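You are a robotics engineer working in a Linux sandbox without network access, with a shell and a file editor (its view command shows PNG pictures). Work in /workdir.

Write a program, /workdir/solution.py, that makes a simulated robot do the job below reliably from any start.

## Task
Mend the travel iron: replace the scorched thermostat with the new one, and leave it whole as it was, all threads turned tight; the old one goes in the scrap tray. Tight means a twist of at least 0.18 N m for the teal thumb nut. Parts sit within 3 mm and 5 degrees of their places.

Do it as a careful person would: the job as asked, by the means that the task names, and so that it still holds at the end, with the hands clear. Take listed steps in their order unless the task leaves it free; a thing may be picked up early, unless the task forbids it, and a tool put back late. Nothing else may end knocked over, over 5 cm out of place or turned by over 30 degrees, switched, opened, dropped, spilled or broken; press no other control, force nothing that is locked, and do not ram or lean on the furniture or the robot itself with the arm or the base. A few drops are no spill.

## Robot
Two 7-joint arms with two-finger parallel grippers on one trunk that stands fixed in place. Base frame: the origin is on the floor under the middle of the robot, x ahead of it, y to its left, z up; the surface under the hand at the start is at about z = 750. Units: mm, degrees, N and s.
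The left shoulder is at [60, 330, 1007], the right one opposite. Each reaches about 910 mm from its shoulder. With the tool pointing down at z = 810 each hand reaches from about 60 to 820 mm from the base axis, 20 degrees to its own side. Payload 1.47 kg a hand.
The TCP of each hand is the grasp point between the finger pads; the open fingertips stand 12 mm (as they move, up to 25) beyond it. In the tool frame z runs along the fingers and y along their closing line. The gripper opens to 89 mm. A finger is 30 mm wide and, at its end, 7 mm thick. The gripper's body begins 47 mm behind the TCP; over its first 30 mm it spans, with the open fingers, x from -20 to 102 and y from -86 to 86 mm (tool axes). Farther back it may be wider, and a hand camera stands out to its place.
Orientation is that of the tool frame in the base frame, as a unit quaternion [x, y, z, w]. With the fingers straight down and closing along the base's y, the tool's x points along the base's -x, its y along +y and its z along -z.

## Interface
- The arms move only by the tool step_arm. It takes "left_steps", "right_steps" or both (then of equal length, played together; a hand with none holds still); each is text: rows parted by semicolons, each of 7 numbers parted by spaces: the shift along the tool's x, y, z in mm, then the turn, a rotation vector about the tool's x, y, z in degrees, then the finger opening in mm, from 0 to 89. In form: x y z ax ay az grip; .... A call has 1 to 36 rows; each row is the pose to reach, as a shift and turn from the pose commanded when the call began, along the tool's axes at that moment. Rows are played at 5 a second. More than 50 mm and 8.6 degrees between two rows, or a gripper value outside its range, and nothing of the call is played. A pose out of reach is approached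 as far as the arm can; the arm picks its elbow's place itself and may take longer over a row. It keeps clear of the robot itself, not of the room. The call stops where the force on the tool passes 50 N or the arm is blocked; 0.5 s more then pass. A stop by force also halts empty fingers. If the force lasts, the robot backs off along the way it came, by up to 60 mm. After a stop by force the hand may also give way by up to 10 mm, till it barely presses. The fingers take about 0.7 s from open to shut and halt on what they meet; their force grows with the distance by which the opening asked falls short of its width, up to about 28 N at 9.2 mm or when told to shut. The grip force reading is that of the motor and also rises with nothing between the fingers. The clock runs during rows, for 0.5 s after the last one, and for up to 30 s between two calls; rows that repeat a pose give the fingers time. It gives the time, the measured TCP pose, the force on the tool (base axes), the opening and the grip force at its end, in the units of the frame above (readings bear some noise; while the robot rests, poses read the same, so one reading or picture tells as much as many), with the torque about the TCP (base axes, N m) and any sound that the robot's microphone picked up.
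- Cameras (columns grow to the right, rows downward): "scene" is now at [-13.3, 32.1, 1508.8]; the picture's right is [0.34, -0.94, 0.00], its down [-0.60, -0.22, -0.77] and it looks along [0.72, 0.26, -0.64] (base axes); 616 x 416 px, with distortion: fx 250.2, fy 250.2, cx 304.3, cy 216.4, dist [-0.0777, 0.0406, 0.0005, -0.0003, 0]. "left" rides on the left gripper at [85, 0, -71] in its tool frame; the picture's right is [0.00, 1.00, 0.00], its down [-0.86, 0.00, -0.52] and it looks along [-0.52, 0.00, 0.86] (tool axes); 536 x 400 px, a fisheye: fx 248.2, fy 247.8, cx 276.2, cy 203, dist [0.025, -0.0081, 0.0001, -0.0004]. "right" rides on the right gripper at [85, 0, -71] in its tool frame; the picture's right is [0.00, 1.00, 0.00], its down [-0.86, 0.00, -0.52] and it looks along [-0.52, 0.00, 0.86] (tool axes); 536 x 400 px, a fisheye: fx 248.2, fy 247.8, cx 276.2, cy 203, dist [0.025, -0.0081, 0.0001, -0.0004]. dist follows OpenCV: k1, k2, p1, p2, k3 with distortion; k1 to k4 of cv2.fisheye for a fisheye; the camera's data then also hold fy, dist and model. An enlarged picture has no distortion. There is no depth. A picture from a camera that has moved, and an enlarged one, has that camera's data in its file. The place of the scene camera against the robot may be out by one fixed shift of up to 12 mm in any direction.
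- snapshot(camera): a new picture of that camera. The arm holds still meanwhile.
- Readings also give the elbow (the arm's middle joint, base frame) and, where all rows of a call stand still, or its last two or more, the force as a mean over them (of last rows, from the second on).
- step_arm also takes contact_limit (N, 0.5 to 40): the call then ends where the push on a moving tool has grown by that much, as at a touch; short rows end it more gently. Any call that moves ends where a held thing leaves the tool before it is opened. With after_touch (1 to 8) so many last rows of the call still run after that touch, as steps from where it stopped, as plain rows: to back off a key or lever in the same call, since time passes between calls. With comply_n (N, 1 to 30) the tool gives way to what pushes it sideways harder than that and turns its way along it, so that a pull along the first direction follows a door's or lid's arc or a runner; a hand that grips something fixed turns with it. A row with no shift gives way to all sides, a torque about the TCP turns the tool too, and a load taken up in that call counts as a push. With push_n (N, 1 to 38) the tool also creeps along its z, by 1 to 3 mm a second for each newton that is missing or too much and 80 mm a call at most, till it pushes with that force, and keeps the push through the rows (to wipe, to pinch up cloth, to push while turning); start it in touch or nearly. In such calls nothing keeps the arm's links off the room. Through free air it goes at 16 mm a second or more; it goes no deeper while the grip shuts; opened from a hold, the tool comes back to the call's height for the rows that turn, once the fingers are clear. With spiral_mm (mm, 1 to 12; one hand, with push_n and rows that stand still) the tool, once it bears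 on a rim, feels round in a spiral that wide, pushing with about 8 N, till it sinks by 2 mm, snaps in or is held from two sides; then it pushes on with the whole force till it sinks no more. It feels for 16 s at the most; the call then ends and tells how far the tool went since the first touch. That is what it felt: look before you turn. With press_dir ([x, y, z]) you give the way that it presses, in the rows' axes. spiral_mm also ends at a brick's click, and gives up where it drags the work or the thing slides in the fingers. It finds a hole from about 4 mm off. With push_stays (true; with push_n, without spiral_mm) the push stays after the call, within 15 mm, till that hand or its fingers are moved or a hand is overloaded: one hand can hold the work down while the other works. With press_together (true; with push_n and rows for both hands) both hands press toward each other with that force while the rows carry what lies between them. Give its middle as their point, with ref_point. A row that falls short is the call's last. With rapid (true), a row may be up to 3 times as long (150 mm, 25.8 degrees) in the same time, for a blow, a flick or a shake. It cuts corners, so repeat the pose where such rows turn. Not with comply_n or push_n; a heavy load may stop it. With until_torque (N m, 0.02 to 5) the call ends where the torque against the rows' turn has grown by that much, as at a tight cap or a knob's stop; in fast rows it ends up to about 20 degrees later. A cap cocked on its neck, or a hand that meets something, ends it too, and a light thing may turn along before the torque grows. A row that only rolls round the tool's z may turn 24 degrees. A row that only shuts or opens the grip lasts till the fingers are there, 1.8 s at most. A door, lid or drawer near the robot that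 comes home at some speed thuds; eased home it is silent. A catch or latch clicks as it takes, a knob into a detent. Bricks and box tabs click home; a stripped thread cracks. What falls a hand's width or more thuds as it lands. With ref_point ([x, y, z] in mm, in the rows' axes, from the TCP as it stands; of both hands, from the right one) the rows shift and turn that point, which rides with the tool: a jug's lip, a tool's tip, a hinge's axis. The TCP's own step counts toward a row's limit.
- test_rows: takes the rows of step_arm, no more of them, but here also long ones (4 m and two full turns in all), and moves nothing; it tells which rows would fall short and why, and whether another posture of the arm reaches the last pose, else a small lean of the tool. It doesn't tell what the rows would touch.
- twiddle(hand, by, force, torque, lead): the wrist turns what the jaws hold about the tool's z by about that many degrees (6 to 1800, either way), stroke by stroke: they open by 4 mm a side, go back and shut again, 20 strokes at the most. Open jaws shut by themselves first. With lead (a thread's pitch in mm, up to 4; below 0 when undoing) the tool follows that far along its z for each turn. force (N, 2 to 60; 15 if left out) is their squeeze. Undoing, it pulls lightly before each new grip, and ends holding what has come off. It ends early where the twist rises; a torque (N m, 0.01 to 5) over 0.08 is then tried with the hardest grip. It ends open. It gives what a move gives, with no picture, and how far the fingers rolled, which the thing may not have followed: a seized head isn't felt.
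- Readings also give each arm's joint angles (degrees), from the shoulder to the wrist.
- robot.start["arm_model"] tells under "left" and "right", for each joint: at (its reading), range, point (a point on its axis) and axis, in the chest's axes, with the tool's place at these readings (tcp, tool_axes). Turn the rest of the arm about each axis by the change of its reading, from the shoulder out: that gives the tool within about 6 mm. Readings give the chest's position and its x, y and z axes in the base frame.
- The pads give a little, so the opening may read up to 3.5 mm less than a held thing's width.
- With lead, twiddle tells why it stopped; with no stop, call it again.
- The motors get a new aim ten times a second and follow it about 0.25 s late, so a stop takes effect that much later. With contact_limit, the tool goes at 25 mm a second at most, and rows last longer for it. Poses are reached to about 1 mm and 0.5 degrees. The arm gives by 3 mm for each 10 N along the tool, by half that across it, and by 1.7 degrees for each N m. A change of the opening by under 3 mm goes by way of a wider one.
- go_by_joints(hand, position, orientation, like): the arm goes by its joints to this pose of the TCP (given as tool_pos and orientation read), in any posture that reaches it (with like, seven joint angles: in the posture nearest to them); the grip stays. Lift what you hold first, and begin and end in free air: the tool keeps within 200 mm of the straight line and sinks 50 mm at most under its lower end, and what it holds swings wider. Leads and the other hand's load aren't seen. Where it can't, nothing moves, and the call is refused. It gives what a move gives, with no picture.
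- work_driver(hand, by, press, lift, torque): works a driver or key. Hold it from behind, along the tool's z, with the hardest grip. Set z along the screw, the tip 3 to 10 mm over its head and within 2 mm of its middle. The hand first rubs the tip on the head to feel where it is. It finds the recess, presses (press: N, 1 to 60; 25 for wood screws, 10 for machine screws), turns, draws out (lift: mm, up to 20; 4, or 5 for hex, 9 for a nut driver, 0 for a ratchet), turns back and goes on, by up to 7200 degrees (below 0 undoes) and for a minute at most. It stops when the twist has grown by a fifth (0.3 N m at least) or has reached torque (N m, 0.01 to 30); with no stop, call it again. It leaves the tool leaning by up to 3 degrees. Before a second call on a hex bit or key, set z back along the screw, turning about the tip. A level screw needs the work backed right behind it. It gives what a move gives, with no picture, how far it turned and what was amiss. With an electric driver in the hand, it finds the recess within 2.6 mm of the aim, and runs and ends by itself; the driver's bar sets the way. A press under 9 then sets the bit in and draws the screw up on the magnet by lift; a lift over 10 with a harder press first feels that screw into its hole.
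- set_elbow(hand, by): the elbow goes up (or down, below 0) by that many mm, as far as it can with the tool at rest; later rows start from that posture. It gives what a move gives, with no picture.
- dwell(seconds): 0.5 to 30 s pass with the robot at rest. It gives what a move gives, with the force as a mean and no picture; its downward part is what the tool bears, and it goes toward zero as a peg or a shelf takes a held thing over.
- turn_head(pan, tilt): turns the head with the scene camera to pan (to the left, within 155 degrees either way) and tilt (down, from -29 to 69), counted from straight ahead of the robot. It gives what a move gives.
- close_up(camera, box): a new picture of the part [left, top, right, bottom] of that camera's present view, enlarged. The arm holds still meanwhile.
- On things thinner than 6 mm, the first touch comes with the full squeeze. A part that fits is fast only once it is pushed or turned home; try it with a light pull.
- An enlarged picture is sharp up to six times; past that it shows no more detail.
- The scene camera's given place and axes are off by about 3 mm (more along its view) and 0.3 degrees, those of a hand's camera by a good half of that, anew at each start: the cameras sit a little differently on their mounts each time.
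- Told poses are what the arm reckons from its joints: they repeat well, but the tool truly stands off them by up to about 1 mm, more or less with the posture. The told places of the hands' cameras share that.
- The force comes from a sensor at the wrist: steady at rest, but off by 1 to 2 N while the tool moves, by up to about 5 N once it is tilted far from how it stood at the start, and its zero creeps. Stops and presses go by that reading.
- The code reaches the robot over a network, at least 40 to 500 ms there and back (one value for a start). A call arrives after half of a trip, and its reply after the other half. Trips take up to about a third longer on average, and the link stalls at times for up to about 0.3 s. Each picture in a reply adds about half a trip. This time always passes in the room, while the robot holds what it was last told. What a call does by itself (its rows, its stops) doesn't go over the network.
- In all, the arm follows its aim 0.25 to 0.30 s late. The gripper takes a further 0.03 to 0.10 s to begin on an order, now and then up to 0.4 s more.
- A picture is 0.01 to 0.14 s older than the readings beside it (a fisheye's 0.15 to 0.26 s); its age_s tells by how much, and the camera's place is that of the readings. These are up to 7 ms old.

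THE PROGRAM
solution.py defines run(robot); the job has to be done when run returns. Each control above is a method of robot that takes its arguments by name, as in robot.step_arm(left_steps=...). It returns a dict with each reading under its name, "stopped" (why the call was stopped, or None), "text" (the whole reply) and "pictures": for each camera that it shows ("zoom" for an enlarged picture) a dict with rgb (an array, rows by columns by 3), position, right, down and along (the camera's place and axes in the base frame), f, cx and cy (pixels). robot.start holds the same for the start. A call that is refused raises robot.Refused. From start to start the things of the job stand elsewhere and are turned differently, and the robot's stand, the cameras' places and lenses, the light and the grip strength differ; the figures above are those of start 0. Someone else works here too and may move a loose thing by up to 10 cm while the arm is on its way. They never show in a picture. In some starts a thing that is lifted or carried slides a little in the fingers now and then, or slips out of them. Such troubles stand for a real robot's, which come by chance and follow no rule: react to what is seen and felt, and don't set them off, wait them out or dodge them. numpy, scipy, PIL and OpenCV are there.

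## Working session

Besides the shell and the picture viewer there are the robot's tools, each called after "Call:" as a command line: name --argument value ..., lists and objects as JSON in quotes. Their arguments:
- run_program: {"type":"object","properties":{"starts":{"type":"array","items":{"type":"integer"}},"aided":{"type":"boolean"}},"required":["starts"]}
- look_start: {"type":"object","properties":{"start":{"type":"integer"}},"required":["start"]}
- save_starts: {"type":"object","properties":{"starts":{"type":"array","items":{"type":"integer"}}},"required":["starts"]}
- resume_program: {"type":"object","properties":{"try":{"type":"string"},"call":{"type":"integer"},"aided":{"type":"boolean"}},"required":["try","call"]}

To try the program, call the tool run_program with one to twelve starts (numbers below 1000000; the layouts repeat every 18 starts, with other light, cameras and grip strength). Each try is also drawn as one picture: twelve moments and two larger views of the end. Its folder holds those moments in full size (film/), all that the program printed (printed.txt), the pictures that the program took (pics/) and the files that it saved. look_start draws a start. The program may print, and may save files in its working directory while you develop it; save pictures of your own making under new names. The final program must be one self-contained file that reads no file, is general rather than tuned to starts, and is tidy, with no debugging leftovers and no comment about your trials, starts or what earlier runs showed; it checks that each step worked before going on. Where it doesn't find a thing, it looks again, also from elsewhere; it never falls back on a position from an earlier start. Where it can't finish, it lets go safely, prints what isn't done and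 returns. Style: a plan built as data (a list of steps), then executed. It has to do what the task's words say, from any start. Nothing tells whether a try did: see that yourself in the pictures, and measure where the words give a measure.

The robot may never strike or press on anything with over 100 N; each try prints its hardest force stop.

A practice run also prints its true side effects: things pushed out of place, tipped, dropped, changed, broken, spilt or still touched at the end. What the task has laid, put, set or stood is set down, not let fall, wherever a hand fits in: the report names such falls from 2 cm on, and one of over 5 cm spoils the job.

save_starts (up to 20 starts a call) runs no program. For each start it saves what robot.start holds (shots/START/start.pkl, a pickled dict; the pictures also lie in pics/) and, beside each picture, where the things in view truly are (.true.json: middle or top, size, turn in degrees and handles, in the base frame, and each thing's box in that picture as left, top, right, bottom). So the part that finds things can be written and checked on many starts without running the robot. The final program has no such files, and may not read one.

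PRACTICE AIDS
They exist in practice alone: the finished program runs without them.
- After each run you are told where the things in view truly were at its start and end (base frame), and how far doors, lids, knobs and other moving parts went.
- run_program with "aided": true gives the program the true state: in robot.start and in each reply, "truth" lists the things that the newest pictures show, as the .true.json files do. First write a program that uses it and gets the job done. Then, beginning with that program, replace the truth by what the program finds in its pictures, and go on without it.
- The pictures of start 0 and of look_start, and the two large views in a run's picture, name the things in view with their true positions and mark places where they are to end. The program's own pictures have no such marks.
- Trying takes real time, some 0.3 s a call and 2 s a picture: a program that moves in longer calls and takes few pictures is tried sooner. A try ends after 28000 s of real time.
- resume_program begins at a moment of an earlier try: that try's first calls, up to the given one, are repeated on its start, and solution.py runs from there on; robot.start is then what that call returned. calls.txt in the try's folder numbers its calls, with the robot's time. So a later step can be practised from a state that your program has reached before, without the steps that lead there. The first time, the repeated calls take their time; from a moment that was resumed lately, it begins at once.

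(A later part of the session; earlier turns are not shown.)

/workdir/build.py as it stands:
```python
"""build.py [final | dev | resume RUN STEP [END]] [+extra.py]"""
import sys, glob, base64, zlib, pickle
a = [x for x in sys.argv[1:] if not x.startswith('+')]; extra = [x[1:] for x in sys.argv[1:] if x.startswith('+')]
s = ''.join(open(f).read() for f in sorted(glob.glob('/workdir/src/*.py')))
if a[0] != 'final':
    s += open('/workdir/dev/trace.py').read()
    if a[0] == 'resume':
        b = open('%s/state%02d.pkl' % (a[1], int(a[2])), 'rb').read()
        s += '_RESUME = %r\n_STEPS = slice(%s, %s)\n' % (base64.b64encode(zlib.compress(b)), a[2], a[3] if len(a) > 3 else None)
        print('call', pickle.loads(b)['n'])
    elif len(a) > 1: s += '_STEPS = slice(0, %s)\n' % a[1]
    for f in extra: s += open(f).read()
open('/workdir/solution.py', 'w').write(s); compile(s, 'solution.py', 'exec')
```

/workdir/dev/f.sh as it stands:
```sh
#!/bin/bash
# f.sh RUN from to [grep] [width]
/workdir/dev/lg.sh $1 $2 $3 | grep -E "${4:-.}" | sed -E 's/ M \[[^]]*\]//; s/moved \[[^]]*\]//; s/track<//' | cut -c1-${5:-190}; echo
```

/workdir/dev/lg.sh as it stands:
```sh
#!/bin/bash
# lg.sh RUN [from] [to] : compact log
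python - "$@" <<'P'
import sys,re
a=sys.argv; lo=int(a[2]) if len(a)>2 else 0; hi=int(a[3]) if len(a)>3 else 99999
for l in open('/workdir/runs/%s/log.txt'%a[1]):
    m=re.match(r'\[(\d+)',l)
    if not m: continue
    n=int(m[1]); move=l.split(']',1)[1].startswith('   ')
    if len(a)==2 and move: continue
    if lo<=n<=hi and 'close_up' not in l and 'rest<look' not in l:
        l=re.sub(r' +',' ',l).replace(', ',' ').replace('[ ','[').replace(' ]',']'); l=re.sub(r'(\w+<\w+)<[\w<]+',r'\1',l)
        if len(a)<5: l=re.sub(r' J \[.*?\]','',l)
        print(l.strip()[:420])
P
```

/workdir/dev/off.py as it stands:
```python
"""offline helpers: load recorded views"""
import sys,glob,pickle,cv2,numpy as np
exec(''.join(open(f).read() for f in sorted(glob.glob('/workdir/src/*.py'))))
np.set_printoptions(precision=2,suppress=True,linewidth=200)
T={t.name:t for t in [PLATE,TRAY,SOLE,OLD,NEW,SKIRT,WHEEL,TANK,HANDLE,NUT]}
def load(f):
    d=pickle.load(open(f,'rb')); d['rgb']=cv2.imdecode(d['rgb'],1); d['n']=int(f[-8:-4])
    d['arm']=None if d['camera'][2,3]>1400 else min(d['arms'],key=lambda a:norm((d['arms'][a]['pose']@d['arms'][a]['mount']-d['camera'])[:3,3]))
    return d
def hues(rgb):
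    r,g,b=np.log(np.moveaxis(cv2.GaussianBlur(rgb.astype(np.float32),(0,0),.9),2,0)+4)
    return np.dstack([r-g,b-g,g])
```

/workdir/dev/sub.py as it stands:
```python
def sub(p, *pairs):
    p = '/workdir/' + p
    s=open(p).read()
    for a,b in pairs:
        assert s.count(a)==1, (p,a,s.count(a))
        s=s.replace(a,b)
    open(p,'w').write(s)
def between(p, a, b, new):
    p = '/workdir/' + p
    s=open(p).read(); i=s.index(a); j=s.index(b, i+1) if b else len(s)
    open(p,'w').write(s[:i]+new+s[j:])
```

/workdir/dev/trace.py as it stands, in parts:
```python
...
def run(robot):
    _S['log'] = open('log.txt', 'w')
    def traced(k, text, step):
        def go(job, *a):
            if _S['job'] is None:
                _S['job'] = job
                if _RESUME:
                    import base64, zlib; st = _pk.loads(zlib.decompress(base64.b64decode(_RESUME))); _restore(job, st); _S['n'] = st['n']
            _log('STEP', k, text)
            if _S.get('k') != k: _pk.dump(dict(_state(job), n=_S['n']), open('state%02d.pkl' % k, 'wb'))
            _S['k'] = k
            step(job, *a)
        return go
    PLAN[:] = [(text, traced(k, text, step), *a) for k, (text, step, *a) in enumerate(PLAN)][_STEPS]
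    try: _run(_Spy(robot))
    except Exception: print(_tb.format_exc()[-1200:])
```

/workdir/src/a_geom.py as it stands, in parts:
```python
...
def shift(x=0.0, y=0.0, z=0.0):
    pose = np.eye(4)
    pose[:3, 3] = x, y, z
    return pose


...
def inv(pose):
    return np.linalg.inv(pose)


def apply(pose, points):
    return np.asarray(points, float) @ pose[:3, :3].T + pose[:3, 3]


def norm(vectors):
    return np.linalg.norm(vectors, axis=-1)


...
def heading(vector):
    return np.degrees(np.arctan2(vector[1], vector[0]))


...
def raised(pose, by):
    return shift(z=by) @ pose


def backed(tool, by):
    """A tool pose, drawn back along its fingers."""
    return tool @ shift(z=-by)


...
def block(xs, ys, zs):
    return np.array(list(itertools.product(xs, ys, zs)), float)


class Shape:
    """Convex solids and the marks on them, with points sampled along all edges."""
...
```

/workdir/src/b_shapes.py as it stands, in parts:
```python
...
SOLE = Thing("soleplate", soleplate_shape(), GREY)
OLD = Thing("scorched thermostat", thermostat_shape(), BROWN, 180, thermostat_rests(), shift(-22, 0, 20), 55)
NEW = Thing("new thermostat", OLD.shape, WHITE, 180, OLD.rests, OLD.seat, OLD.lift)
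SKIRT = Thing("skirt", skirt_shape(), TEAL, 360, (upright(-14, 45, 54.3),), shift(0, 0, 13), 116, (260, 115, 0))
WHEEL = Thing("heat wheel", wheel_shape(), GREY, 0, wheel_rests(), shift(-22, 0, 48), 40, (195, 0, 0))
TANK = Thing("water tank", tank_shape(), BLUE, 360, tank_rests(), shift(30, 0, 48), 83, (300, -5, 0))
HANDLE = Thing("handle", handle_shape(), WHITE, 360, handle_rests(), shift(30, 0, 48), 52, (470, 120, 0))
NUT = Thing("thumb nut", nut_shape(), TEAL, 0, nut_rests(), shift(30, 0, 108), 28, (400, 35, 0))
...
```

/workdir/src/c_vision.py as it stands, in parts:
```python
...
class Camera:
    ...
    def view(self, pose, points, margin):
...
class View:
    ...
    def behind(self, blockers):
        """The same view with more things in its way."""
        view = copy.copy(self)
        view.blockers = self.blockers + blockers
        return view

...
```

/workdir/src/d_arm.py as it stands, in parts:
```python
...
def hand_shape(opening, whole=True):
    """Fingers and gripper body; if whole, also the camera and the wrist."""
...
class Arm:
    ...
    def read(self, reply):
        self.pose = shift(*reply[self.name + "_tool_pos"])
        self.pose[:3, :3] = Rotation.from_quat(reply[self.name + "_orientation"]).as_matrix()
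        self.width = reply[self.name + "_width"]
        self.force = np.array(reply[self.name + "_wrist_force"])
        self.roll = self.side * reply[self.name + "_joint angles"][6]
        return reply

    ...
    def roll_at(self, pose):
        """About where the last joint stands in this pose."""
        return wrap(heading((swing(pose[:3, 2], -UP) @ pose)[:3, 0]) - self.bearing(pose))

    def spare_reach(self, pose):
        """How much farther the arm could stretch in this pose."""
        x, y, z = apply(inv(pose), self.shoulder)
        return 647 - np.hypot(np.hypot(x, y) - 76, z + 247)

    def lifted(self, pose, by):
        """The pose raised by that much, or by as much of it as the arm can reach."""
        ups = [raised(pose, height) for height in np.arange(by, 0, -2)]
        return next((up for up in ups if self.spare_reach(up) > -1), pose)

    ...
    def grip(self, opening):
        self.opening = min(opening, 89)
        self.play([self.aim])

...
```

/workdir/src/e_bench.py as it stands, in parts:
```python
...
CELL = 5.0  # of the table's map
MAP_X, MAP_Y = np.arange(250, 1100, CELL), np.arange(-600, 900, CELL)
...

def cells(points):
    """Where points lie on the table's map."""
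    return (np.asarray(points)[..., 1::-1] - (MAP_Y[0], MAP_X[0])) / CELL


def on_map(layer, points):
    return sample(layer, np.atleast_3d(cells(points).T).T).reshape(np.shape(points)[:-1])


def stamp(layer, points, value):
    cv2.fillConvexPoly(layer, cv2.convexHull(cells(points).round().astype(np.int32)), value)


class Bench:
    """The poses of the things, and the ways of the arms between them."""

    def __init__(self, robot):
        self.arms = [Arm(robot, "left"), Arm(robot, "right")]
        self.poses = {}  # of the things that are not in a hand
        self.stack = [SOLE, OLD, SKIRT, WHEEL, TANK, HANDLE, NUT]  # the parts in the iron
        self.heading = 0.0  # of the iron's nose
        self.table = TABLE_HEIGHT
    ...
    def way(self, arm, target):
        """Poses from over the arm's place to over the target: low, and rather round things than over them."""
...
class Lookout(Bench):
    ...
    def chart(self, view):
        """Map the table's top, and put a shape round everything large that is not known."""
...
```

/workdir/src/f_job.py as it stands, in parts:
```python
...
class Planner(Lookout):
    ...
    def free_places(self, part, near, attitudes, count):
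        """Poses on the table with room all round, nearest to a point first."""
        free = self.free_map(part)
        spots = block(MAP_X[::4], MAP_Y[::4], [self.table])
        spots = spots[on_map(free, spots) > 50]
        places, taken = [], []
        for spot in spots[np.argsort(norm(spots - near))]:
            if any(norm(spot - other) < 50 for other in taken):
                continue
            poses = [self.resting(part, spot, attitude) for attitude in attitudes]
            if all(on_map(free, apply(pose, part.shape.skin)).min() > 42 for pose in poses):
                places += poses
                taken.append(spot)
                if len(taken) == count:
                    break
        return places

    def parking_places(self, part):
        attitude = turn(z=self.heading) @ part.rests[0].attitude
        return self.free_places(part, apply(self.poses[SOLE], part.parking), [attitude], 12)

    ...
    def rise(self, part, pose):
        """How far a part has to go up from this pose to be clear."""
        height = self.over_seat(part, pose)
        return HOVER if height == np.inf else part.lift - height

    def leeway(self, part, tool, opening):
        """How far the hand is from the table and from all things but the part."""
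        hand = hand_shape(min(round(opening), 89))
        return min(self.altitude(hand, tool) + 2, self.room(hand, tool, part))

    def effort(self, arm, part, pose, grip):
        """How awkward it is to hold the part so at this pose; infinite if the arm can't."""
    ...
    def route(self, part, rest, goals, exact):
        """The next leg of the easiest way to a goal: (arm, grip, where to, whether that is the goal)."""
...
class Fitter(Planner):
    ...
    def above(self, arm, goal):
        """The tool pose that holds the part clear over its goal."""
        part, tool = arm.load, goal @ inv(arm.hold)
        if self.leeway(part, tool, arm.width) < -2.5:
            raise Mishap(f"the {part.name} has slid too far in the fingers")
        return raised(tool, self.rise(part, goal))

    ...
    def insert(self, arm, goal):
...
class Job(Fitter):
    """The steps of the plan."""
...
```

```bash
cd /workdir && cat > /tmp/p.py <<'EOF'
import sys; sys.path.insert(0,'/workdir/dev')
from sub import *
between('src/e_bench.py','def cells(points):','class Bench:','''def cells(points):
    """The columns and rows of points on the table's map."""
    return ((np.asarray(points)[..., 1::-1] - (MAP_Y[0], MAP_X[0])) / CELL).round().astype(np.int32)


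def on_map(layer, points):
    columns, rows = np.moveaxis(cells(points), -1, 0)
    return layer[rows.clip(0, len(MAP_X) - 1), columns.clip(0, len(MAP_Y) - 1)]


def stamp(layer, points, value):
    cv2.fillConvexPoly(layer, cv2.convexHull(cells(points)), value)


''')
sub('dev/trace.py',("print(_tb.format_exc()[-1200:])","print('\\n'.join(l for l in _tb.format_exc().split('\\n') if '~' not in l and '^' not in l)[-700:])"))
EOF
python /tmp/p.py && cat > /tmp/t.py <<'EOF'
exec(open('/workdir/dev/off.py').read())
import time
st=pickle.load(open(glob.glob('/workdir/shots/*/start.pkl')[0],'rb'))
class R: start=st
def job_at(f):
    d=load(f); j=Job(R); j.table=d['table']; j.poses={T[n]:p for n,p in d['poses'].items()}; j.stack=[T[n] for n in d['stack']]; j.heading=heading(j.poses[SOLE][:3,0])
    X=j.poses[SOLE][0,3]; j.top[:]=0; stamp(j.top,block([X-243,1090],[-590,700],[0]),1)
    j.clutter=[(Shape([block([X+110,X+400],[-100,400],[0,280])],spacing=20.),shift(z=750))]
    for a in j.arms:
        s=d['arms'][a.name]; a.pose=a.aim=s['pose']; a.width=s['width']; a.roll=a.roll_at(a.pose); a.mount=s['mount']; a.load=T.get(s['load']); a.hold=s['hold']
    return j,d
EOF
cp /tmp/t.py dev/mock.py; cat > /tmp/t.py <<'EOF'
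exec(open('/workdir/dev/mock.py').read())
for s in (1,13,14,8):
    fs=sorted(glob.glob('/workdir/runs/013_start%d/v*.pkl'%s))
    f=next(f for f in fs if 'measure' in pickle.load(open(f,'rb'))['who'])
    j,d=job_at(f); print(s,f[-9:],j.poses[SOLE][:3,3])
    def do(part,places,exact):
      for _ in range(3):
        t=time.process_time(); arm,grip,goal,direct=j.route(part,part.rests[0],places(part),exact); t1=time.process_time()-t
        tool=j.poses[part]@grip.pose; arm.aim=arm.pose=raised(tool,j.rise(part,j.poses[part])); arm.roll=arm.roll_at(tool); arm.width=grip.width; arm.load=part; arm.hold=inv(grip.pose)
        del j.poses[part]
        if part in j.stack: j.stack.remove(part)
        t=time.process_time(); w=j.way(arm,arm.lifted(j.above(arm,goal),10))
        print('  ',part.name[-10:],arm.name,direct,goal[:2,3].round(),'yaw %.0f>%.0f'%(heading(-tool[:3,0]),heading(-(goal@grip.pose)[:3,0])),[p[:3,3].round().astype(int).tolist() for p in w[::max(len(w)//3,1)]+w[-1:]],'spare %.0f'%min(map(arm.spare_reach,w)),'cpu %.1f %.1f'%(t1,time.process_time()-t))
        j.poses[part]=goal; arm.load=None
        if direct:
            if exact: j.stack.append(part)
            break
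    for p in (NUT,HANDLE,TANK,WHEEL,SKIRT): do(p,j.parking_places,False)
    do(OLD,j.tray_places,False)
    for p in (NEW,SKIRT,WHEEL,TANK,HANDLE,NUT): do(p,j.seats,True)
EOF
OMP_NUM_THREADS=1 python /tmp/t.py | sed 's/, /,/g'
```

```text
1 v0042.pkl [743.01 201.33 749.66]
   thumb nut left True [670. 560.] yaw 90>90 [[743,231,916],[718,345,835],[693,458,835],[670,560,835]] spare 13 cpu 0.1 0.0
   handle left True [590. 598.] yaw 90>90 [[743,179,921],[661,280,864],[626,424,859],[590,567,859],[590,567,859]] spare 3 cpu 0.0 0.1
   water tank left True [710. 449.] yaw 90>90 [[743,219,921],[731,295,850],[720,371,840],[710,437,840]] spare 10 cpu 0.1 0.0
   heat wheel left True [630. 400.] yaw 90>90 [[743,179,856],[642,169,835],[636,284,835],[630,400,835],[630,400,835]] spare 16 cpu 0.2 0.0
   skirt left True [630. -80.] yaw 90>90 [[743,187,934],[672,103,874],[636,4,854],[630,-94,853]] spare 1 cpu 0.0 0.0
   thermostat left False [590. 160.] yaw 90>90 [[743,179,841],[696,173,841],[649,167,841],[602,161,841],[590,160,841]] spare 18 cpu 4.4 0.0
   thermostat left True [760.  -8.] yaw 90>153 [[590,166,832],[622,82,832],[683,25,832],[754,-6,960]] spare -10 cpu 1.0 0.0
   thermostat left True [743. 179.] yaw 122>90 [[581,70,831],[618,137,831],[679,171,831],[743,179,831]] spare 20 cpu 0.2 0.0
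   skirt left True [743. 201.] yaw 90>90 [[630,-94,843],[637,12,843],[674,106,874],[743,187,934],[743,187,934]] spare 1 cpu 0.0 0.0
   heat wheel left True [743. 179.] yaw 90>90 [[630,400,825],[636,290,825],[641,179,825],[728,176,856],[743,179,856]] spare 16 cpu 0.5 0.0
   water tank left True [743. 231.] yaw 90>90 [[710,437,830],[722,361,834],[733,285,880],[743,219,921]] spare 10 cpu 0.0 0.0
   handle left True [743. 231.] yaw 90>90 [[590,567,849],[626,424,849],[661,280,864],[743,179,921],[743,179,921]] spare 3 cpu 0.0 0.1
   thumb nut left True [743. 231.] yaw 90>90 [[670,560,825],[694,450,825],[719,341,834],[743,231,916],[743,231,916]] spare 13 cpu 0.8 0.0
13 v0043.pkl [693.57  52.2  750.05]
   thumb nut left True [650. 460.] yaw 90>90 [[694,82,916],[679,208,835],[665,334,835],[650,460,835],[650,460,835]] spare 23 cpu 0.2 0.0
   handle left True [570. 558.] yaw 90>90 [[694,30,922],[619,170,859],[595,342,859],[572,515,859],[570,527,859]] spare 2 cpu 0.0 0.1
   water tank left True [690. 349.] yaw 90>90 [[694,70,921],[692,159,850],[691,248,840],[690,337,840],[690,337,840]] spare 17 cpu 0.1 0.0
   heat wheel left True [690. 240.] yaw 90>90 [[694,30,916],[692,100,916],[691,170,845],[690,240,835],[690,240,835]] spare 3 cpu 0.3 0.0Traceback (most recent call last):
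  File "/tmp/t.py", line 18, in <module>
    for p in (NUT,HANDLE,TANK,WHEEL,SKIRT): do(p,j.parking_places,False)
                                            ~~^^^^^^^^^^^^^^^^^^^^^^^^^^
  File "/tmp/t.py", line 8, in do
    t=time.process_time(); arm,grip,goal,direct=j.route(part,part.rests[0],places(part),exact); t1=time.process_time()-t
                                                ~~~~~~~^^^^^^^^^^^^^^^^^^^^^^^^^^^^^^^^^^^^^^^
  File "<string>", line 1324, in route
Mishap: no hand can take the skirt to its place
```

```bash
cd /workdir && cat > dev/mock.py <<'EOF'
exec(open('/workdir/dev/off.py').read())
import time, os
st=pickle.load(open(glob.glob('/workdir/shots/*/start.pkl')[0],'rb'))
class R:
    start=st
    def close_up(camera,box): return dict(pictures=dict(zoom=R.pic))
def view_of(j,d):
    R.pic=d; arm=next((a for a in j.arms if a.name==d['arm']),None)
    v=(arm.camera if arm else j.head).view(d['camera'],apply(d['camera'],[[0,0,100]]),1)
    return v.behind([(hand_shape(round(arm.width),False),arm.pose)]) if arm else v
def set_state(j,d):
    j.table=d['table']; j.poses={T[n]:p for n,p in d['poses'].items()}; j.stack=[T[n] for n in d['stack']]
    if SOLE in j.poses: j.heading=heading(j.poses[SOLE][:3,0])
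    for a in j.arms:
        s=d['arms'][a.name]; a.pose=a.aim=s['pose']; a.width=s['width']; a.roll=a.roll_at(a.pose); a.mount=s['mount']; a.load=T.get(s['load']); a.hold=s['hold']
def job_at(f):
    d=load(f); j=Job(R); set_state(j,d)
    o=[g for g in sorted(glob.glob(os.path.dirname(f)+'/v*.pkl'))[:22] if 'overview' in pickle.load(open(g,'rb'))['who']]
    j.chart(view_of(j,load(o[-1])))
    return j,d
EOF
OMP_NUM_THREADS=1 python /tmp/t.py 2>&1 | sed 's/, /,/g' | grep -v '[~^]'
```

```text
1 v0042.pkl [743.01 201.33 749.66]
   thumb nut left True [670. 560.] yaw 90>90 [[743,231,916],[718,345,835],[693,458,835],[670,560,835]] spare 13 cpu 0.1 0.0
   handle left True [590. 658.] yaw 90>90 [[743,179,921],[661,299,859],[627,457,859],[593,615,859],[590,627,859]] spare 3 cpu 0.0 0.1
   water tank left True [710. 449.] yaw 90>90 [[743,219,921],[731,295,850],[720,371,840],[710,437,840]] spare 10 cpu 0.1 0.0
   heat wheel left True [630. 400.] yaw 90>90 [[743,179,856],[642,169,835],[636,284,835],[630,400,835],[630,400,835]] spare 16 cpu 0.3 0.0
   skirt left True [630. -80.] yaw 90>90 [[743,187,934],[672,103,874],[636,4,854],[630,-94,853]] spare 1 cpu 0.0 0.1
   thermostat left False [590. 160.] yaw 90>90 [[743,179,841],[696,173,841],[649,167,841],[602,161,841],[590,160,841]] spare 18 cpu 4.5 0.0
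   thermostat left True [760.  -8.] yaw 90>153 [[590,166,832],[648,106,832],[705,46,832],[754,-6,832]] spare 12 cpu 1.0 0.0
   thermostat left True [743. 179.] yaw 122>90 [[581,70,831],[618,137,831],[679,171,831],[743,179,831]] spare 20 cpu 0.2 0.0
   skirt left True [743. 201.] yaw 90>90 [[630,-94,843],[637,12,843],[674,106,874],[743,187,934],[743,187,934]] spare 1 cpu 0.0 0.0
   heat wheel left True [743. 179.] yaw 90>90 [[630,400,825],[636,290,825],[641,179,825],[728,176,856],[743,179,856]] spare 16 cpu 0.5 0.0
   water tank left True [743. 231.] yaw 90>90 [[710,437,830],[722,361,834],[733,285,880],[743,219,921]] spare 10 cpu 0.0 0.0
   handle left True [743. 231.] yaw 90>90 [[590,627,849],[624,469,849],[658,311,849],[732,185,922],[743,179,921]] spare 3 cpu 0.0 0.1
   thumb nut left True [743. 231.] yaw 90>90 [[670,560,825],[694,450,825],[719,341,834],[743,231,916],[743,231,916]] spare 13 cpu 0.6 0.0
13 v0043.pkl [693.57  52.2  750.05]
   thumb nut left True [650. 460.] yaw 90>90 [[694,82,916],[679,208,835],[665,334,835],[650,460,835],[650,460,835]] spare 23 cpu 0.1 0.0
   handle left True [570. 558.] yaw 90>90 [[694,30,922],[619,170,859],[595,342,859],[572,515,859],[570,527,859]] spare 2 cpu 0.0 0.1
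   water tank left True [690. 349.] yaw 90>90 [[694,70,921],[692,159,850],[691,248,840],[690,337,840],[690,337,840]] spare 17 cpu 0.0 0.0
   heat wheel left True [690. 240.] yaw 90>90 [[694,30,916],[692,100,916],[691,170,845],[690,240,835],[690,240,835]] spare 3 cpu 0.2 0.0
Traceback (most recent call last):
  File "/tmp/t.py",line 18,in <module>
    for p in (NUT,HANDLE,TANK,WHEEL,SKIRT): do(p,j.parking_places,False)
  File "/tmp/t.py",line 8,in do
    t=time.process_time(); arm,grip,goal,direct=j.route(part,part.rests[0],places(part),exact); t1=time.process_time()-t
  File "<string>",line 1324,in route
Mishap: no hand can take the skirt to its place
```

```bash
cd /workdir && cat > /tmp/t2.py <<'EOF'
exec(open('/workdir/dev/mock.py').read())
j,d=job_at('/workdir/runs/013_start13/v0043.pkl')
for p in (NUT,HANDLE,TANK,WHEEL): j.stack.remove(p); del j.poses[p]
a=j.arms[0]
for g in SKIRT.rests[0].grips:
    tool=j.poses[SKIRT]@g.pose
    print(j.effort(a,SKIRT,j.poses[SKIRT],g),a.roll_at(tool),a.spare_reach(raised(tool,116)),[j.leeway(SKIRT,t,w) for t,w in [(tool,54),(tool,68),(backed(tool,48),68)]])
print(len(j.parking_places(SKIRT)))
EOF
python /tmp/t2.py; dev/f.sh 013_start13 0 9999 'ROUTE|STEP [67]' | head -9
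```

```text
2.9121829343947785 -65.3135273421195 4.187425084298184 [np.float64(11.6), np.float64(16.0), np.float64(28.973105)]
inf 114.68647265788047 4.187425084298297 [np.float64(-4.5), np.float64(-4.5), np.float64(28.973104999999997)]
12
[37 50] ROUTE thumb nut left grip [0. 0. 27. 0. 0. 0.] to [570. 320. 750.05 0. 0. 89.96] True cpu 0.2
[66 269] ROUTE handle left grip [-52. 0. 64. 0. 0. 0.] to [530.03 238.23 724.74 -13.34 13.35 89.24] True cpu 0.0
[92 310] ROUTE water tank left grip [-12. 0. 32. 0. 0. 0.] to [609.99 408.65 750.05 0. 0. 89.96] True cpu 0.0
[118 352] ROUTE heat wheel left grip [0. 0. 27. 0. 0. 0.] to [650. 320. 750.05 0. 0. 89.96] True cpu 0.2
[143 392] STEP 6 take off the skirt
[143 392] ROUTE skirt left grip [-14. 0. 45. 0. 0. 0.] to [750. 440.3 750.05 0. 0. 89.96] True cpu 0.0
[169 439] STEP 7 put the scorched thermostat in the scrap tray
[169 439] ROUTE scorched thermostat left grip [0. 0. 33. 0. 0. 0.] to [559.87 -22.3 754.05 -0. -0. 139.61] True cpu 0.1
[203 488] ROUTE new thermostat right grip [0. 0. 33. 0. 0. 0.] to [550. -160. 750.05 0. 0. 90.] False cpu 0.5
```

```bash
cd /workdir && cat > /tmp/p.py <<'EOF'
import sys; sys.path.insert(0,'/workdir/dev')
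from sub import *
sub('src/f_job.py',('''        spots = block(MAP_X[::4], MAP_Y[::4], [self.table])
        spots = spots[on_map(free, spots) > 50]
''','''        spots = block(MAP_X[::2], MAP_Y[::2], [self.table])
        in_reach = np.any([norm(spots - arm.shoulder) < 735 for arm in self.arms], axis=0)
        spots = spots[in_reach & (on_map(free, spots) > 45)]
'''),('.min() > 42 for pose','.min() > 32 for pose'))
EOF
python /tmp/p.py; sed -i 's/for s in (1,13,14,8)/for s in (1,13,14,8,10)/' /tmp/t.py; OMP_NUM_THREADS=1 python /tmp/t.py 2>&1 | sed 's/, /,/g' | grep -v '[~^]' | awk '/pkl/{n=0} n++<10'
```

```text
1 v0042.pkl [743.01 201.33 749.66]
   thumb nut left True [690. 600.] yaw 90>90 [[743,231,916],[725,358,835],[707,485,835],[690,600,835]] spare 13 cpu 0.2 0.1
   handle left True [570. 708.] yaw 90>90 [[743,179,921],[653,320,859],[612,499,859],[570,677,859],[570,677,859]] spare 3 cpu 0.0 0.1
   water tank left True [730. 469.] yaw 90>90 [[743,219,921],[739,298,850],[734,378,840],[730,457,840],[730,457,840]] spare 10 cpu 0.1 0.0
   heat wheel left True [740. 390.] yaw 90>90 [[743,179,916],[742,250,916],[741,320,845],[740,390,835],[740,390,835]] spare 4 cpu 0.4 0.0
   skirt left True [630. 460.] yaw 90>90 [[743,187,934],[677,257,934],[638,339,853],[631,434,853],[630,446,853]] spare 1 cpu 0.1 0.0
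   thermostat left False [570. -10.] yaw 90>90 [[743,179,841],[688,119,841],[633,59,841],[578,-1,841],[570,-10,841]] spare 18 cpu 4.1 0.0
   thermostat left True [760.  -8.] yaw 90>153 [[570,-4,832],[628,-4,832],[685,-5,832],[743,-5,832],[754,-6,832]] spare 12 cpu 1.0 0.0
   thermostat left True [743. 179.] yaw 122>90 [[581,70,831],[618,137,831],[679,171,831],[743,179,831]] spare 20 cpu 0.1 0.0
   skirt left True [743. 201.] yaw 90>90 [[630,446,843],[637,351,843],[669,266,934],[735,196,934],[743,187,934]] spare 1 cpu 0.0 0.0
13 v0043.pkl [693.57  52.2  750.05]
   thumb nut left True [660. 450.] yaw 90>90 [[694,82,916],[682,209,835],[670,335,835],[660,450,835]] spare 23 cpu 0.1 0.0
   handle left True [570. 558.] yaw 90>90 [[694,30,922],[619,170,859],[595,342,859],[572,515,859],[570,527,859]] spare 2 cpu 0.0 0.1
   water tank left True [700. 339.] yaw 90>90 [[694,70,921],[696,159,850],[698,249,840],[700,327,840]] spare 17 cpu 0.1 0.0
   heat wheel left True [690. 250.] yaw 90>90 [[694,30,916],[692,100,916],[691,169,845],[690,238,835],[690,250,835]] spare 3 cpu 0.3 0.0
   skirt left True [580. 310.] yaw 90>90 [[694,38,934],[628,108,934],[588,189,853],[581,284,853],[580,296,853]] spare 2 cpu 0.1 0.0
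   thermostat left True [560. -22.] yaw 90>140 [[694,30,845],[652,14,863],[611,-2,845],[570,-18,845],[560,-22,845]] spare 16 cpu 0.1 0.0
   thermostat right False [530.  90.] yaw 135>90 [[518,-228,831],[589,-124,831],[593,-18,846],[530,90,831],[530,90,831]] spare 88 cpu 3.6 0.0
   thermostat left True [694.  30.] yaw 90>90 [[530,90,831],[573,39,831],[628,19,831],[694,30,831],[694,30,831]] spare 18 cpu 0.2 0.0
   skirt left True [694.  52.] yaw 90>90 [[580,296,843],[587,201,843],[620,117,934],[685,47,934],[694,38,934]] spare 2 cpu 0.0 0.0
14 v0044.pkl [543.5  201.51 750.08]
   thumb nut left True [510. 600.] yaw 90>90 [[544,232,916],[532,358,835],[520,485,835],[510,600,835]] spare 192 cpu 0.1 0.0
   handle left True [450. 658.] yaw 90>90 [[543,180,922],[438,272,859],[444,449,859],[450,627,859],[450,627,859]] spare 173 cpu 0.1 0.1
   water tank left True [550. 489.] yaw 90>90 [[544,220,921],[546,309,850],[548,398,840],[550,477,840]] spare 197 cpu 0.1 0.0
   heat wheel left True [540. 400.] yaw 90>90 [[543,180,916],[542,249,916],[541,319,845],[540,388,835],[540,400,835]] spare 189 cpu 0.4 0.0
   skirt left True [410. 440.] yaw 90>90 [[543,188,934],[470,251,934],[425,330,853],[410,426,853],[410,426,853]] spare 185 cpu 0.1 0.0
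   thermostat left True [662. -37.] yaw 90>90 [[543,180,845],[610,144,845],[636,54,845],[662,-37,845],[662,-37,845]] spare 12 cpu 0.1 0.0
   thermostat left True [543. 180.] yaw 113>90 [[513,-155,831],[504,-29,831],[495,97,831],[543,180,863]] spare 55 cpu 0.1 0.0
   skirt left True [543. 202.] yaw 90>90 [[410,426,843],[425,334,843],[464,256,879],[535,195,934],[543,188,934]] spare 185 cpu 0.0 0.0
   heat wheel left True [543. 180.] yaw 90>90 [[540,400,825],[541,330,845],[542,261,916],[543,191,916],[543,180,916]] spare 189 cpu 0.5 0.0
8 v0047.pkl [692.69 152.49 749.25]
   thumb nut left True [660. 550.] yaw 90>90 [[693,182,915],[681,309,834],[670,435,834],[660,550,834]] spare 53 cpu 0.1 0.0
   handle left True [570. 658.] yaw 90>90 [[693,130,921],[618,270,858],[595,442,858],[572,615,858],[570,627,858]] spare 38 cpu 0.0 0.1
   water tank left True [700. 439.] yaw 90>90 [[693,170,920],[695,260,849],[698,349,839],[700,427,839]] spare 49 cpu 0.1 0.0
   heat wheel left True [690. 350.] yaw 90>90 [[693,130,915],[692,200,915],[691,269,844],[690,338,834],[690,350,834]] spare 39 cpu 0.3 0.0
   skirt left True [580. 410.] yaw 90>90 [[693,138,933],[627,208,933],[588,289,852],[581,384,852],[580,396,852]] spare 37 cpu 0.1 0.0
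   thermostat left False [530. -50.] yaw 90>90 [[693,130,862],[638,70,840],[584,10,840],[530,-50,840],[530,-50,840]] spare 51 cpu 3.2 0.0
   thermostat right True [ 812. -115.] yaw 90>-180 [[530,-44,831],[622,-67,836],[714,-91,831],[806,-115,831],[806,-115,831]] spare 4 cpu 0.6 0.0
   thermostat left True [693. 130.] yaw 41>90 [[664,-35,830],[673,20,830],[683,75,862],[693,130,861],[693,130,861]] spare 14 cpu 0.1 0.0
   skirt left True [693. 152.] yaw 90>90 [[580,396,842],[587,301,842],[619,217,933],[684,147,933],[693,138,933]] spare 37 cpu 0.0 0.0
10 v0045.pkl [542.72  51.61 749.34]
   thumb nut left True [510. 450.] yaw 90>90 [[543,82,915],[531,208,834],[520,335,834],[510,450,834]] spare 155 cpu 0.2 0.0
   handle left True [420. 558.] yaw 90>90 [[543,30,921],[468,169,858],[445,342,858],[422,515,858],[420,527,858]] spare 129 cpu 0.1 0.1
   water tank left True [550. 339.] yaw 90>90 [[543,70,920],[545,159,850],[548,248,839],[550,327,839]] spare 148 cpu 0.1 0.0
   heat wheel left True [540. 250.] yaw 90>90 [[543,30,915],[542,99,915],[541,169,845],[540,238,834],[540,250,834]] spare 131 cpu 0.4 0.0
   skirt left True [430. 310.] yaw 90>90 [[543,38,933],[477,108,933],[438,189,852],[431,284,852],[430,296,852]] spare 129 cpu 0.1 0.0
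   thermostat left True [ 484. -231.] yaw 90>86 [[543,30,862],[522,-61,862],[502,-151,844],[484,-231,844]] spare 14 cpu 0.1 0.0
   thermostat left True [543.  30.] yaw 32>90 [[434,-146,830],[458,-68,830],[481,11,830],[543,30,830],[543,30,830]] spare 113 cpu 0.2 0.0
   skirt left True [543.  52.] yaw 90>90 [[430,296,842],[437,201,842],[469,116,933],[535,46,933],[543,38,933]] spare 129 cpu 0.0 0.0
   heat wheel left True [543.  30.] yaw 90>90 [[540,250,824],[541,180,845],[542,111,915],[543,41,915],[543,30,915]] spare 131 cpu 0.6 0.0
```

```bash
cd /workdir && python build.py dev
```

```text
(no output)
```

Call:
run_program --starts '[1,12]' --aided true

```text
start 1: the program ran to its end; ended at 1270 s after 750 calls; force stops 0; side effects: none; picture: runs/015_start1/film.png
truly, at the start (base frame, mm): new thermostat middle [583.0, 71.0, 770.0], turned 122.0 degrees; teal iron skirt middle [743.0, 202.0, 780.0], turned -90.0 degrees; grey heat wheel middle [743.0, 180.0, 805.0], turned -90.0 degrees; blue water tank middle [743.0, 243.0, 814.0], turned -90.0 degrees; white iron handle middle [743.0, 183.0, 828.0], turned -90.0 degrees; teal thumb nut middle [743.0, 232.0, 867.0], turned -90.0 degrees; scrap tray top [768.0, -19.0, 754.0], turned 123.0 degrees
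truly, at the end (base frame, mm): new thermostat middle [743.0, 182.0, 790.0], turned 90.0 degrees; teal iron skirt middle [742.0, 204.0, 781.0], turned -90.0 degrees; grey heat wheel middle [743.0, 182.0, 805.0], turned -117.0 degrees; blue water tank middle [730.0, 480.0, 766.0], turned -90.0 degrees; white iron handle middle [570.0, 670.0, 767.0], turned -90.0 degrees; teal thumb nut middle [690.0, 600.0, 759.0], turned 90.0 degrees; scorched thermostat middle [761.0, -6.0, 774.0], turned -27.0 degrees; scrap tray top [768.0, -19.0, 754.0], turned 123.0 degrees
Trying again: the heat wheel did not come up.
Trying again: no hand can take the heat wheel to its place.
Trying again: no hand can take the heat wheel to its place.
Trying again: no hand can take the heat wheel to its place.
Trying again: no hand can take the heat wheel to its place.
Trying again: no hand can take the heat wheel to its place.
Trying again: the heat wheel is not where it should be.
Trying again: no hand can take the heat wheel to its place.
Stopped: it went wrong too often. Not done: put on the heat wheel; put on the water tank; put on the handle; screw on the thumb nut; leave the iron where it stood; look over the table; see that the scorched thermostat is still in the tray; take the hands away.

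start 12: the program ran to its end; ended at 1017 s after 454 calls; force stops 0; side effects: none; picture: runs/015_start12/film.png
truly, at the start (base frame, mm): new thermostat middle [655.0, -86.0, 770.0], turned 107.0 degrees; teal iron skirt middle [643.0, 102.0, 780.0], turned -90.0 degrees; grey heat wheel middle [643.0, 80.0, 805.0], turned -90.0 degrees; blue water tank middle [643.0, 143.0, 814.0], turned -90.0 degrees; white iron handle middle [643.0, 83.0, 828.0], turned -90.0 degrees; teal thumb nut middle [643.0, 132.0, 867.0], turned -90.0 degrees; scrap tray top [578.0, -189.0, 754.0], turned -129.0 degrees; scrap tray middle [578.0, -189.0, 762.0], turned -129.0 degrees
truly, at the end (base frame, mm): new thermostat middle [644.0, 80.0, 790.0], turned 91.0 degrees; teal iron skirt middle [643.0, 102.0, 780.0], turned -89.0 degrees; grey heat wheel middle [644.0, 80.0, 805.0], turned -88.0 degrees; blue water tank middle [642.0, 143.0, 814.0], turned -88.0 degrees; white iron handle middle [643.0, 83.0, 828.0], turned -88.0 degrees; teal thumb nut middle [642.0, 132.0, 867.0], turned 43.0 degrees; scorched thermostat middle [579.0, -188.0, 774.0], turned -38.0 degrees; scrap tray top [578.0, -189.0, 754.0], turned -129.0 degrees
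The iron is mended.
```

```bash
cd /workdir; grep -n "STEP 11" runs/015_start1/log.txt | head -3; N=$(grep "STEP 11" runs/015_start1/log.txt | head -1 | sed 's/\[\([0-9]*\).*/\1/'); dev/f.sh 015_start1 $N $((N+75)) . 230
```

```text
437:[311 607] STEP 11 put on the heat wheel
514:[372 702] STEP 11 put on the heat wheel
576:[421 774] STEP 11 put on the heat wheel
[311 607] FIT refresh skirt q 0.90 tint 0.98 n 1/1 mid [742.5 203.06 780.26] yaw 90.6 tilt 0.0  ERR [0.5 -0.94 -0.74] yaw -90.0 tilt 0
[311 607] STEP 11 put on the heat wheel
[311 607] ROUTE heat wheel left grip [0. 0. 27. 0. 0. 0.] to [742.73 181.4 797.66 -0. -0. 90.32] True cpu 0.5
[312 609] grip<grasp l [742.0 232.4 919.4] yaw 90.4 lean 0.5 F [0.2 0.3 0.5] w 47.2 g 0.2
[313 610] go<travel l [742.3 233.3 912.3] yaw 90.5 lean 0.5 F [0.0 0.5 0.9] w 47.2 g 0.1
[314 612] go<travel l [739.0 390.2 824.7] yaw 90.1 lean 0.1 F [0.0 0.5 0.6] w 47.2 g 0.1
[316 613] FIT refresh wheel q 0.94 tint 0.80 n 1/1 mid [739.84 389.74 756.66] yaw 89.9 tilt 0.0  ERR [-0.16 -0.26 -0.34] yaw -90.0 tilt 0
[317 614] go<settle l [740.7 389.5 825.4] yaw 89.8 lean 0.2 F [0.3 0.2 0.9] w 47.2 g 0.0
[318 615] rest<settle l [740.5 389.6 825.0] yaw 89.8 lean 0.2 F [0.2 0.3 0.7] w 47.2 g 0.0
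[319 616] go<settle l [739.3 390.2 824.7] yaw 89.8 lean 0.2 F [0.5 0.4 0.6] w 47.2 g 0.1
[320 617] rest<settle l [739.5 390.2 825.0] yaw 89.8 lean 0.2 F [0.3 0.3 0.5] w 47.2 g 0.1
[321 620] feel<grasp l [739.3 389.8 776.2] yaw 89.8 lean 0.3 F [0.5 0.4 0.7] w 47.2 g 0.0 {'contact_limit': 6}
[322 622] grip<grasp l [739.4 389.8 776.4] yaw 89.8 lean 0.2 F [0.5 0.5 0.8] w 32.8 g 28.0
[323 625] feel<pick l [739.6 389.6 812.2] yaw 89.8 lean 0.3 F [0.5 0.3 0.3] w 0.0 g 22.7 {'contact_limit': 15} STOP ['stopped in row 12 (left hand): the held thing left the tool; the commanded pose is now the measured one']
[323 625] MISHAP ('the heat wheel did not come up',)
[324 626] rest<let_go l [739.7 389.8 813.5] yaw 89.8 lean 0.3 F [0.3 0.3 0.7] w 0.0 g 22.5
[325 627] grip<let_go l [739.7 389.8 813.5] yaw 89.8 lean 0.3 F [0.5 0.3 0.6] w 14.0 g 0.1
[326 630] feel<back_off l [739.7 389.9 850.4] yaw 89.8 lean 0.2 F [0.4 0.2 0.6] w 14.0 g 0.0 {'contact_limit': 15}
[327 631] rest<let_go r [430.1 -659.9 1010.0] yaw -109.8 lean 0.1 F [0.6 -0.2 -0.2] w 88.9 g 0.1
[328 632] grip<let_go r [430.1 -659.9 1010.0] yaw -109.8 lean 0.1 F [0.6 -0.2 -0.3] w 88.9 g 0.1
[329 636] go<travel l [429.4 659.3 850.8] yaw 110.0 lean 0.2 F [0.5 0.0 0.8] w 14.0 g 0.0
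[330 638] go<travel l [429.7 659.2 1010.8] yaw 110.0 lean 0.3 F [0.5 0.4 0.5] w 14.0 g 0.0
[331 638] raise_elbow<stand_aside l [429.9 659.4 1009.8] yaw 110.0 lean 0.1 F [0.5 0.3 0.6] w 14.0 g 0.1
[332 638] FIT refresh tray q 1.00 tint 0.86 n 1/1 mid [770.36 -20.7 761.46] yaw 123.3 tilt 0.0 
[333 638] FIT refresh nut q 1.00 tint 0.81 n 1/1 mid [686.41 598.12 758.36] yaw 89.9 tilt 0.0  ERR [-3.59 -1.88 -0.64] yaw 90.0 tilt 0
[334 638] FIT refresh handle q 0.94 tint 0.87 n 1/1 mid [565.83 668.02 767.41] yaw 90.1 tilt 17.0  ERR [-4.17 -1.98 0.41] yaw -90.0 tilt 17
[335 638] FIT refresh tank q 1.00 tint 0.84 n 1/1 mid [728.07 479.14 765.61] yaw 90.1 tilt 0.0  ERR [-1.93 -0.86 -0.39] yaw -90.0 tilt 0
[336 638] FIT refresh thermostat q 0.94 tint 0.85 n 1/1 mid [762.41 -7.56 773.21] yaw 153.1 tilt 0.0  ERR [1.41 -1.56 -0.79] yaw -27.0 tilt 0
[338 642] go<travel l [430.5 660.7 896.8] yaw 110.0 lean 0.3 F [0.5 0.1 0.5] w 14.0 g 0.0
[339 645] go<travel l [580.6 724.7 896.4] yaw 69.8 lean 0.1 F [0.1 0.1 0.2] w 14.0 g 0.0
[340 646] grip<views_of l [580.6 724.9 896.9] yaw 69.8 lean 0.2 F [0.1 0.2 0.6] w 88.9 g 0.2
[343 648] go<travel l [580.6 725.0 895.7] yaw 69.8 lean 0.2 F [0.4 0.1 0.5] w 88.9 g 0.0
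[344 651] go<travel l [544.7 707.1 895.3] yaw 160.0 lean 0.3 F [0.3 0.1 0.5] w 88.9 g 0.1
[345 653] grip<views_of l [544.4 707.7 894.5] yaw 160.0 lean 0.3 F [0.4 0.2 0.7] w 88.9 g 0.1
[348 657] go<travel l [561.1 670.8 894.7] yaw -109.8 lean 0.1 F [0.4 0.5 0.6] w 88.9 g 0.1
[349 658] go<travel l [561.3 670.4 895.9] yaw -110.0 lean 0.2 F [0.4 0.1 0.7] w 88.9 g 0.1
[350 659] grip<views_of l [561.3 670.4 895.7] yaw -110.0 lean 0.2 F [0.4 0.1 0.7] w 88.9 g 0.0
[352 660] FIT examine<hunt wheel q 0.06 tint 0.04 n 3/3 mid [573.92 713.26 767.76] yaw -10.4 tilt 90.0  ERR [-167.08 324.26 10.76] yaw -89.0 tilt 0
[352 660] FIT examine<hunt wheel q 0.08 tint 0.05 n 25/3 mid [574.74 714.08 771.03] yaw 13.9 tilt 83.6  ERR [-166.26 325.08 14.03] yaw -89.0 tilt 0
[352 660] EXAMINE heat wheel [571.09 697.7 756.66] q 0.08 [567.81 714.72 770.25 5.53 83.39 -2.54] cpu 6.5
[353 668] go<travel l [560.9 670.1 880.2] yaw -110.0 lean 0.2 F [0.2 0.2 0.7] w 88.9 g 0.0
[354 672] go<travel l [693.6 520.1 880.5] yaw 111.3 lean 0.1 F [0.4 0.3 0.8] w 88.9 g 0.0
[355 674] go<travel l [733.0 475.0 879.8] yaw 70.0 lean 0.0 F [0.4 0.3 0.7] w 88.9 g 0.1
[356 675] grip<views_of l [733.0 475.1 880.1] yaw 70.2 lean 0.2 F [0.5 0.2 0.6] w 88.9 g 0.1
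[359 679] go<travel l [691.5 456.4 880.3] yaw 160.2 lean 0.1 F [0.6 0.3 0.5] w 88.9 g 0.0
[360 680] grip<views_of l [691.7 456.4 880.2] yaw 160.1 lean 0.1 F [0.5 0.3 0.5] w 88.9 g 0.0
[363 685] go<travel l [710.6 414.0 880.3] yaw -109.8 lean 0.3 F [0.3 0.3 0.6] w 88.9 g 0.1
[364 686] grip<views_of l [710.5 413.7 880.2] yaw -110.0 lean 0.3 F [0.5 0.3 0.5] w 88.9 g 0.1
[366 686] FIT examine<hunt wheel q 0.85 tint 0.23 n 3/3 mid [730.14 462.42 756.66] yaw 87.3 tilt 0.0  ERR [-10.86 73.42 -0.34] yaw -89.0 tilt 0
[366 686] FIT examine<hunt wheel q 0.03 tint 0.01 n 17/3 mid [729.27 465.59 768.23] yaw 71.1 tilt 6.7  ERR [-11.73 76.59 11.23] yaw -89.0 tilt 0
[366 686] EXAMINE heat wheel [721.99 444.89 756.66] q 0.85 [730.14 462.42 749.66 0. 0. 87.33] cpu 5.6
[367 697] go<travel l [738.3 256.8 880.4] yaw 111.2 lean 0.3 F [0.6 0.3 0.5] w 88.9 g 0.1
[368 698] go<travel l [742.9 233.4 880.1] yaw 90.2 lean 0.3 F [0.4 0.0 0.1] w 88.9 g 0.1
[369 700] go<travel l [742.2 233.7 918.3] yaw 90.4 lean 0.1 F [0.4 0.1 0.4] w 88.9 g 0.0
[370 701] grip<go_over_iron l [742.4 233.4 919.4] yaw 90.4 lean 0.2 F [0.4 0.3 0.4] w 88.9 g 0.0
[372 702] FIT measure_iron iron q 0.88 tint 1.00 n 1/1 mid [742.73 203.26 813.16] yaw 90.3 tilt 0.0  ERR [-0.27 -0.74 0.16] yaw -90.0 tilt 0
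[372 702] STEP 11 put on the heat wheel
[372 702] MISHAP ('no hand can take the heat wheel to its place',)
[373 705] rest<let_go l [742.3 233.4 919.3] yaw 90.4 lean 0.1 F [0.3 0.2 0.4] w 88.9 g 0.0
[374 706] grip<let_go l [742.3 233.4 919.3] yaw 90.4 lean 0.1 F [0.3 0.2 0.4] w 88.9 g 0.0
[375 707] feel<back_off l [741.9 233.9 924.6] yaw 90.4 lean 0.1 F [0.5 0.1 0.3] w 88.9 g 0.0 {'contact_limit': 15}
[376 708] rest<let_go r [430.1 -659.9 1010.0] yaw -109.8 lean 0.1 F [0.4 0.0 -0.2] w 88.9 g 0.1
[377 709] grip<let_go r [430.1 -659.9 1010.0] yaw -109.8 lean 0.1 F [0.5 0.1 -0.1] w 88.9 g 0.1
[378 715] go<travel l [458.2 620.9 925.0] yaw 108.2 lean 0.1 F [0.5 0.2 0.3] w 88.9 g 0.1
[379 716] go<travel l [430.4 659.8 924.8] yaw 110.0 lean 0.1 F [0.4 0.1 0.4] w 88.9 g 0.0
[380 718] go<travel l [429.7 659.7 1009.5] yaw 110.0 lean 0.1 F [0.3 0.1 0.5] w 88.9 g 0.0
[381 719] raise_elbow<stand_aside l [430.8 660.2 1009.3] yaw 110.0 lean 0.1 F [0.5 0.3 0.7] w 88.9 g 0.1
[382 719] FIT refresh tray q 1.00 tint 0.87 n 1/1 mid [770.33 -20.7 761.46] yaw 123.3 tilt 0.0 
[383 719] FIT refresh nut q 1.00 tint 0.78 n 1/1 mid [686.42 598.12 758.36] yaw 89.9 tilt 0.0  ERR [-3.58 -1.88 -0.64] yaw 90.0 tilt 0
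[384 719] FIT refresh handle q 0.95 tint 0.85 n 1/1 mid [565.8 668.02 767.41] yaw 90.1 tilt 17.0  ERR [-4.2 -1.98 0.41] yaw -90.0 tilt 17
[385 719] FIT refresh tank q 1.00 tint 0.85 n 1/1 mid [728.06 479.14 765.61] yaw 90.1 tilt 0.0  ERR [-1.94 -0.86 -0.39] yaw -90.0 tilt 0
[386 719] FIT refresh thermostat q 0.95 tint 0.82 n 1/1 mid [762.38 -7.59 773.21] yaw 152.9 tilt 0.0  ERR [1.38 -1.59 -0.79] yaw -27.0 tilt 0
```

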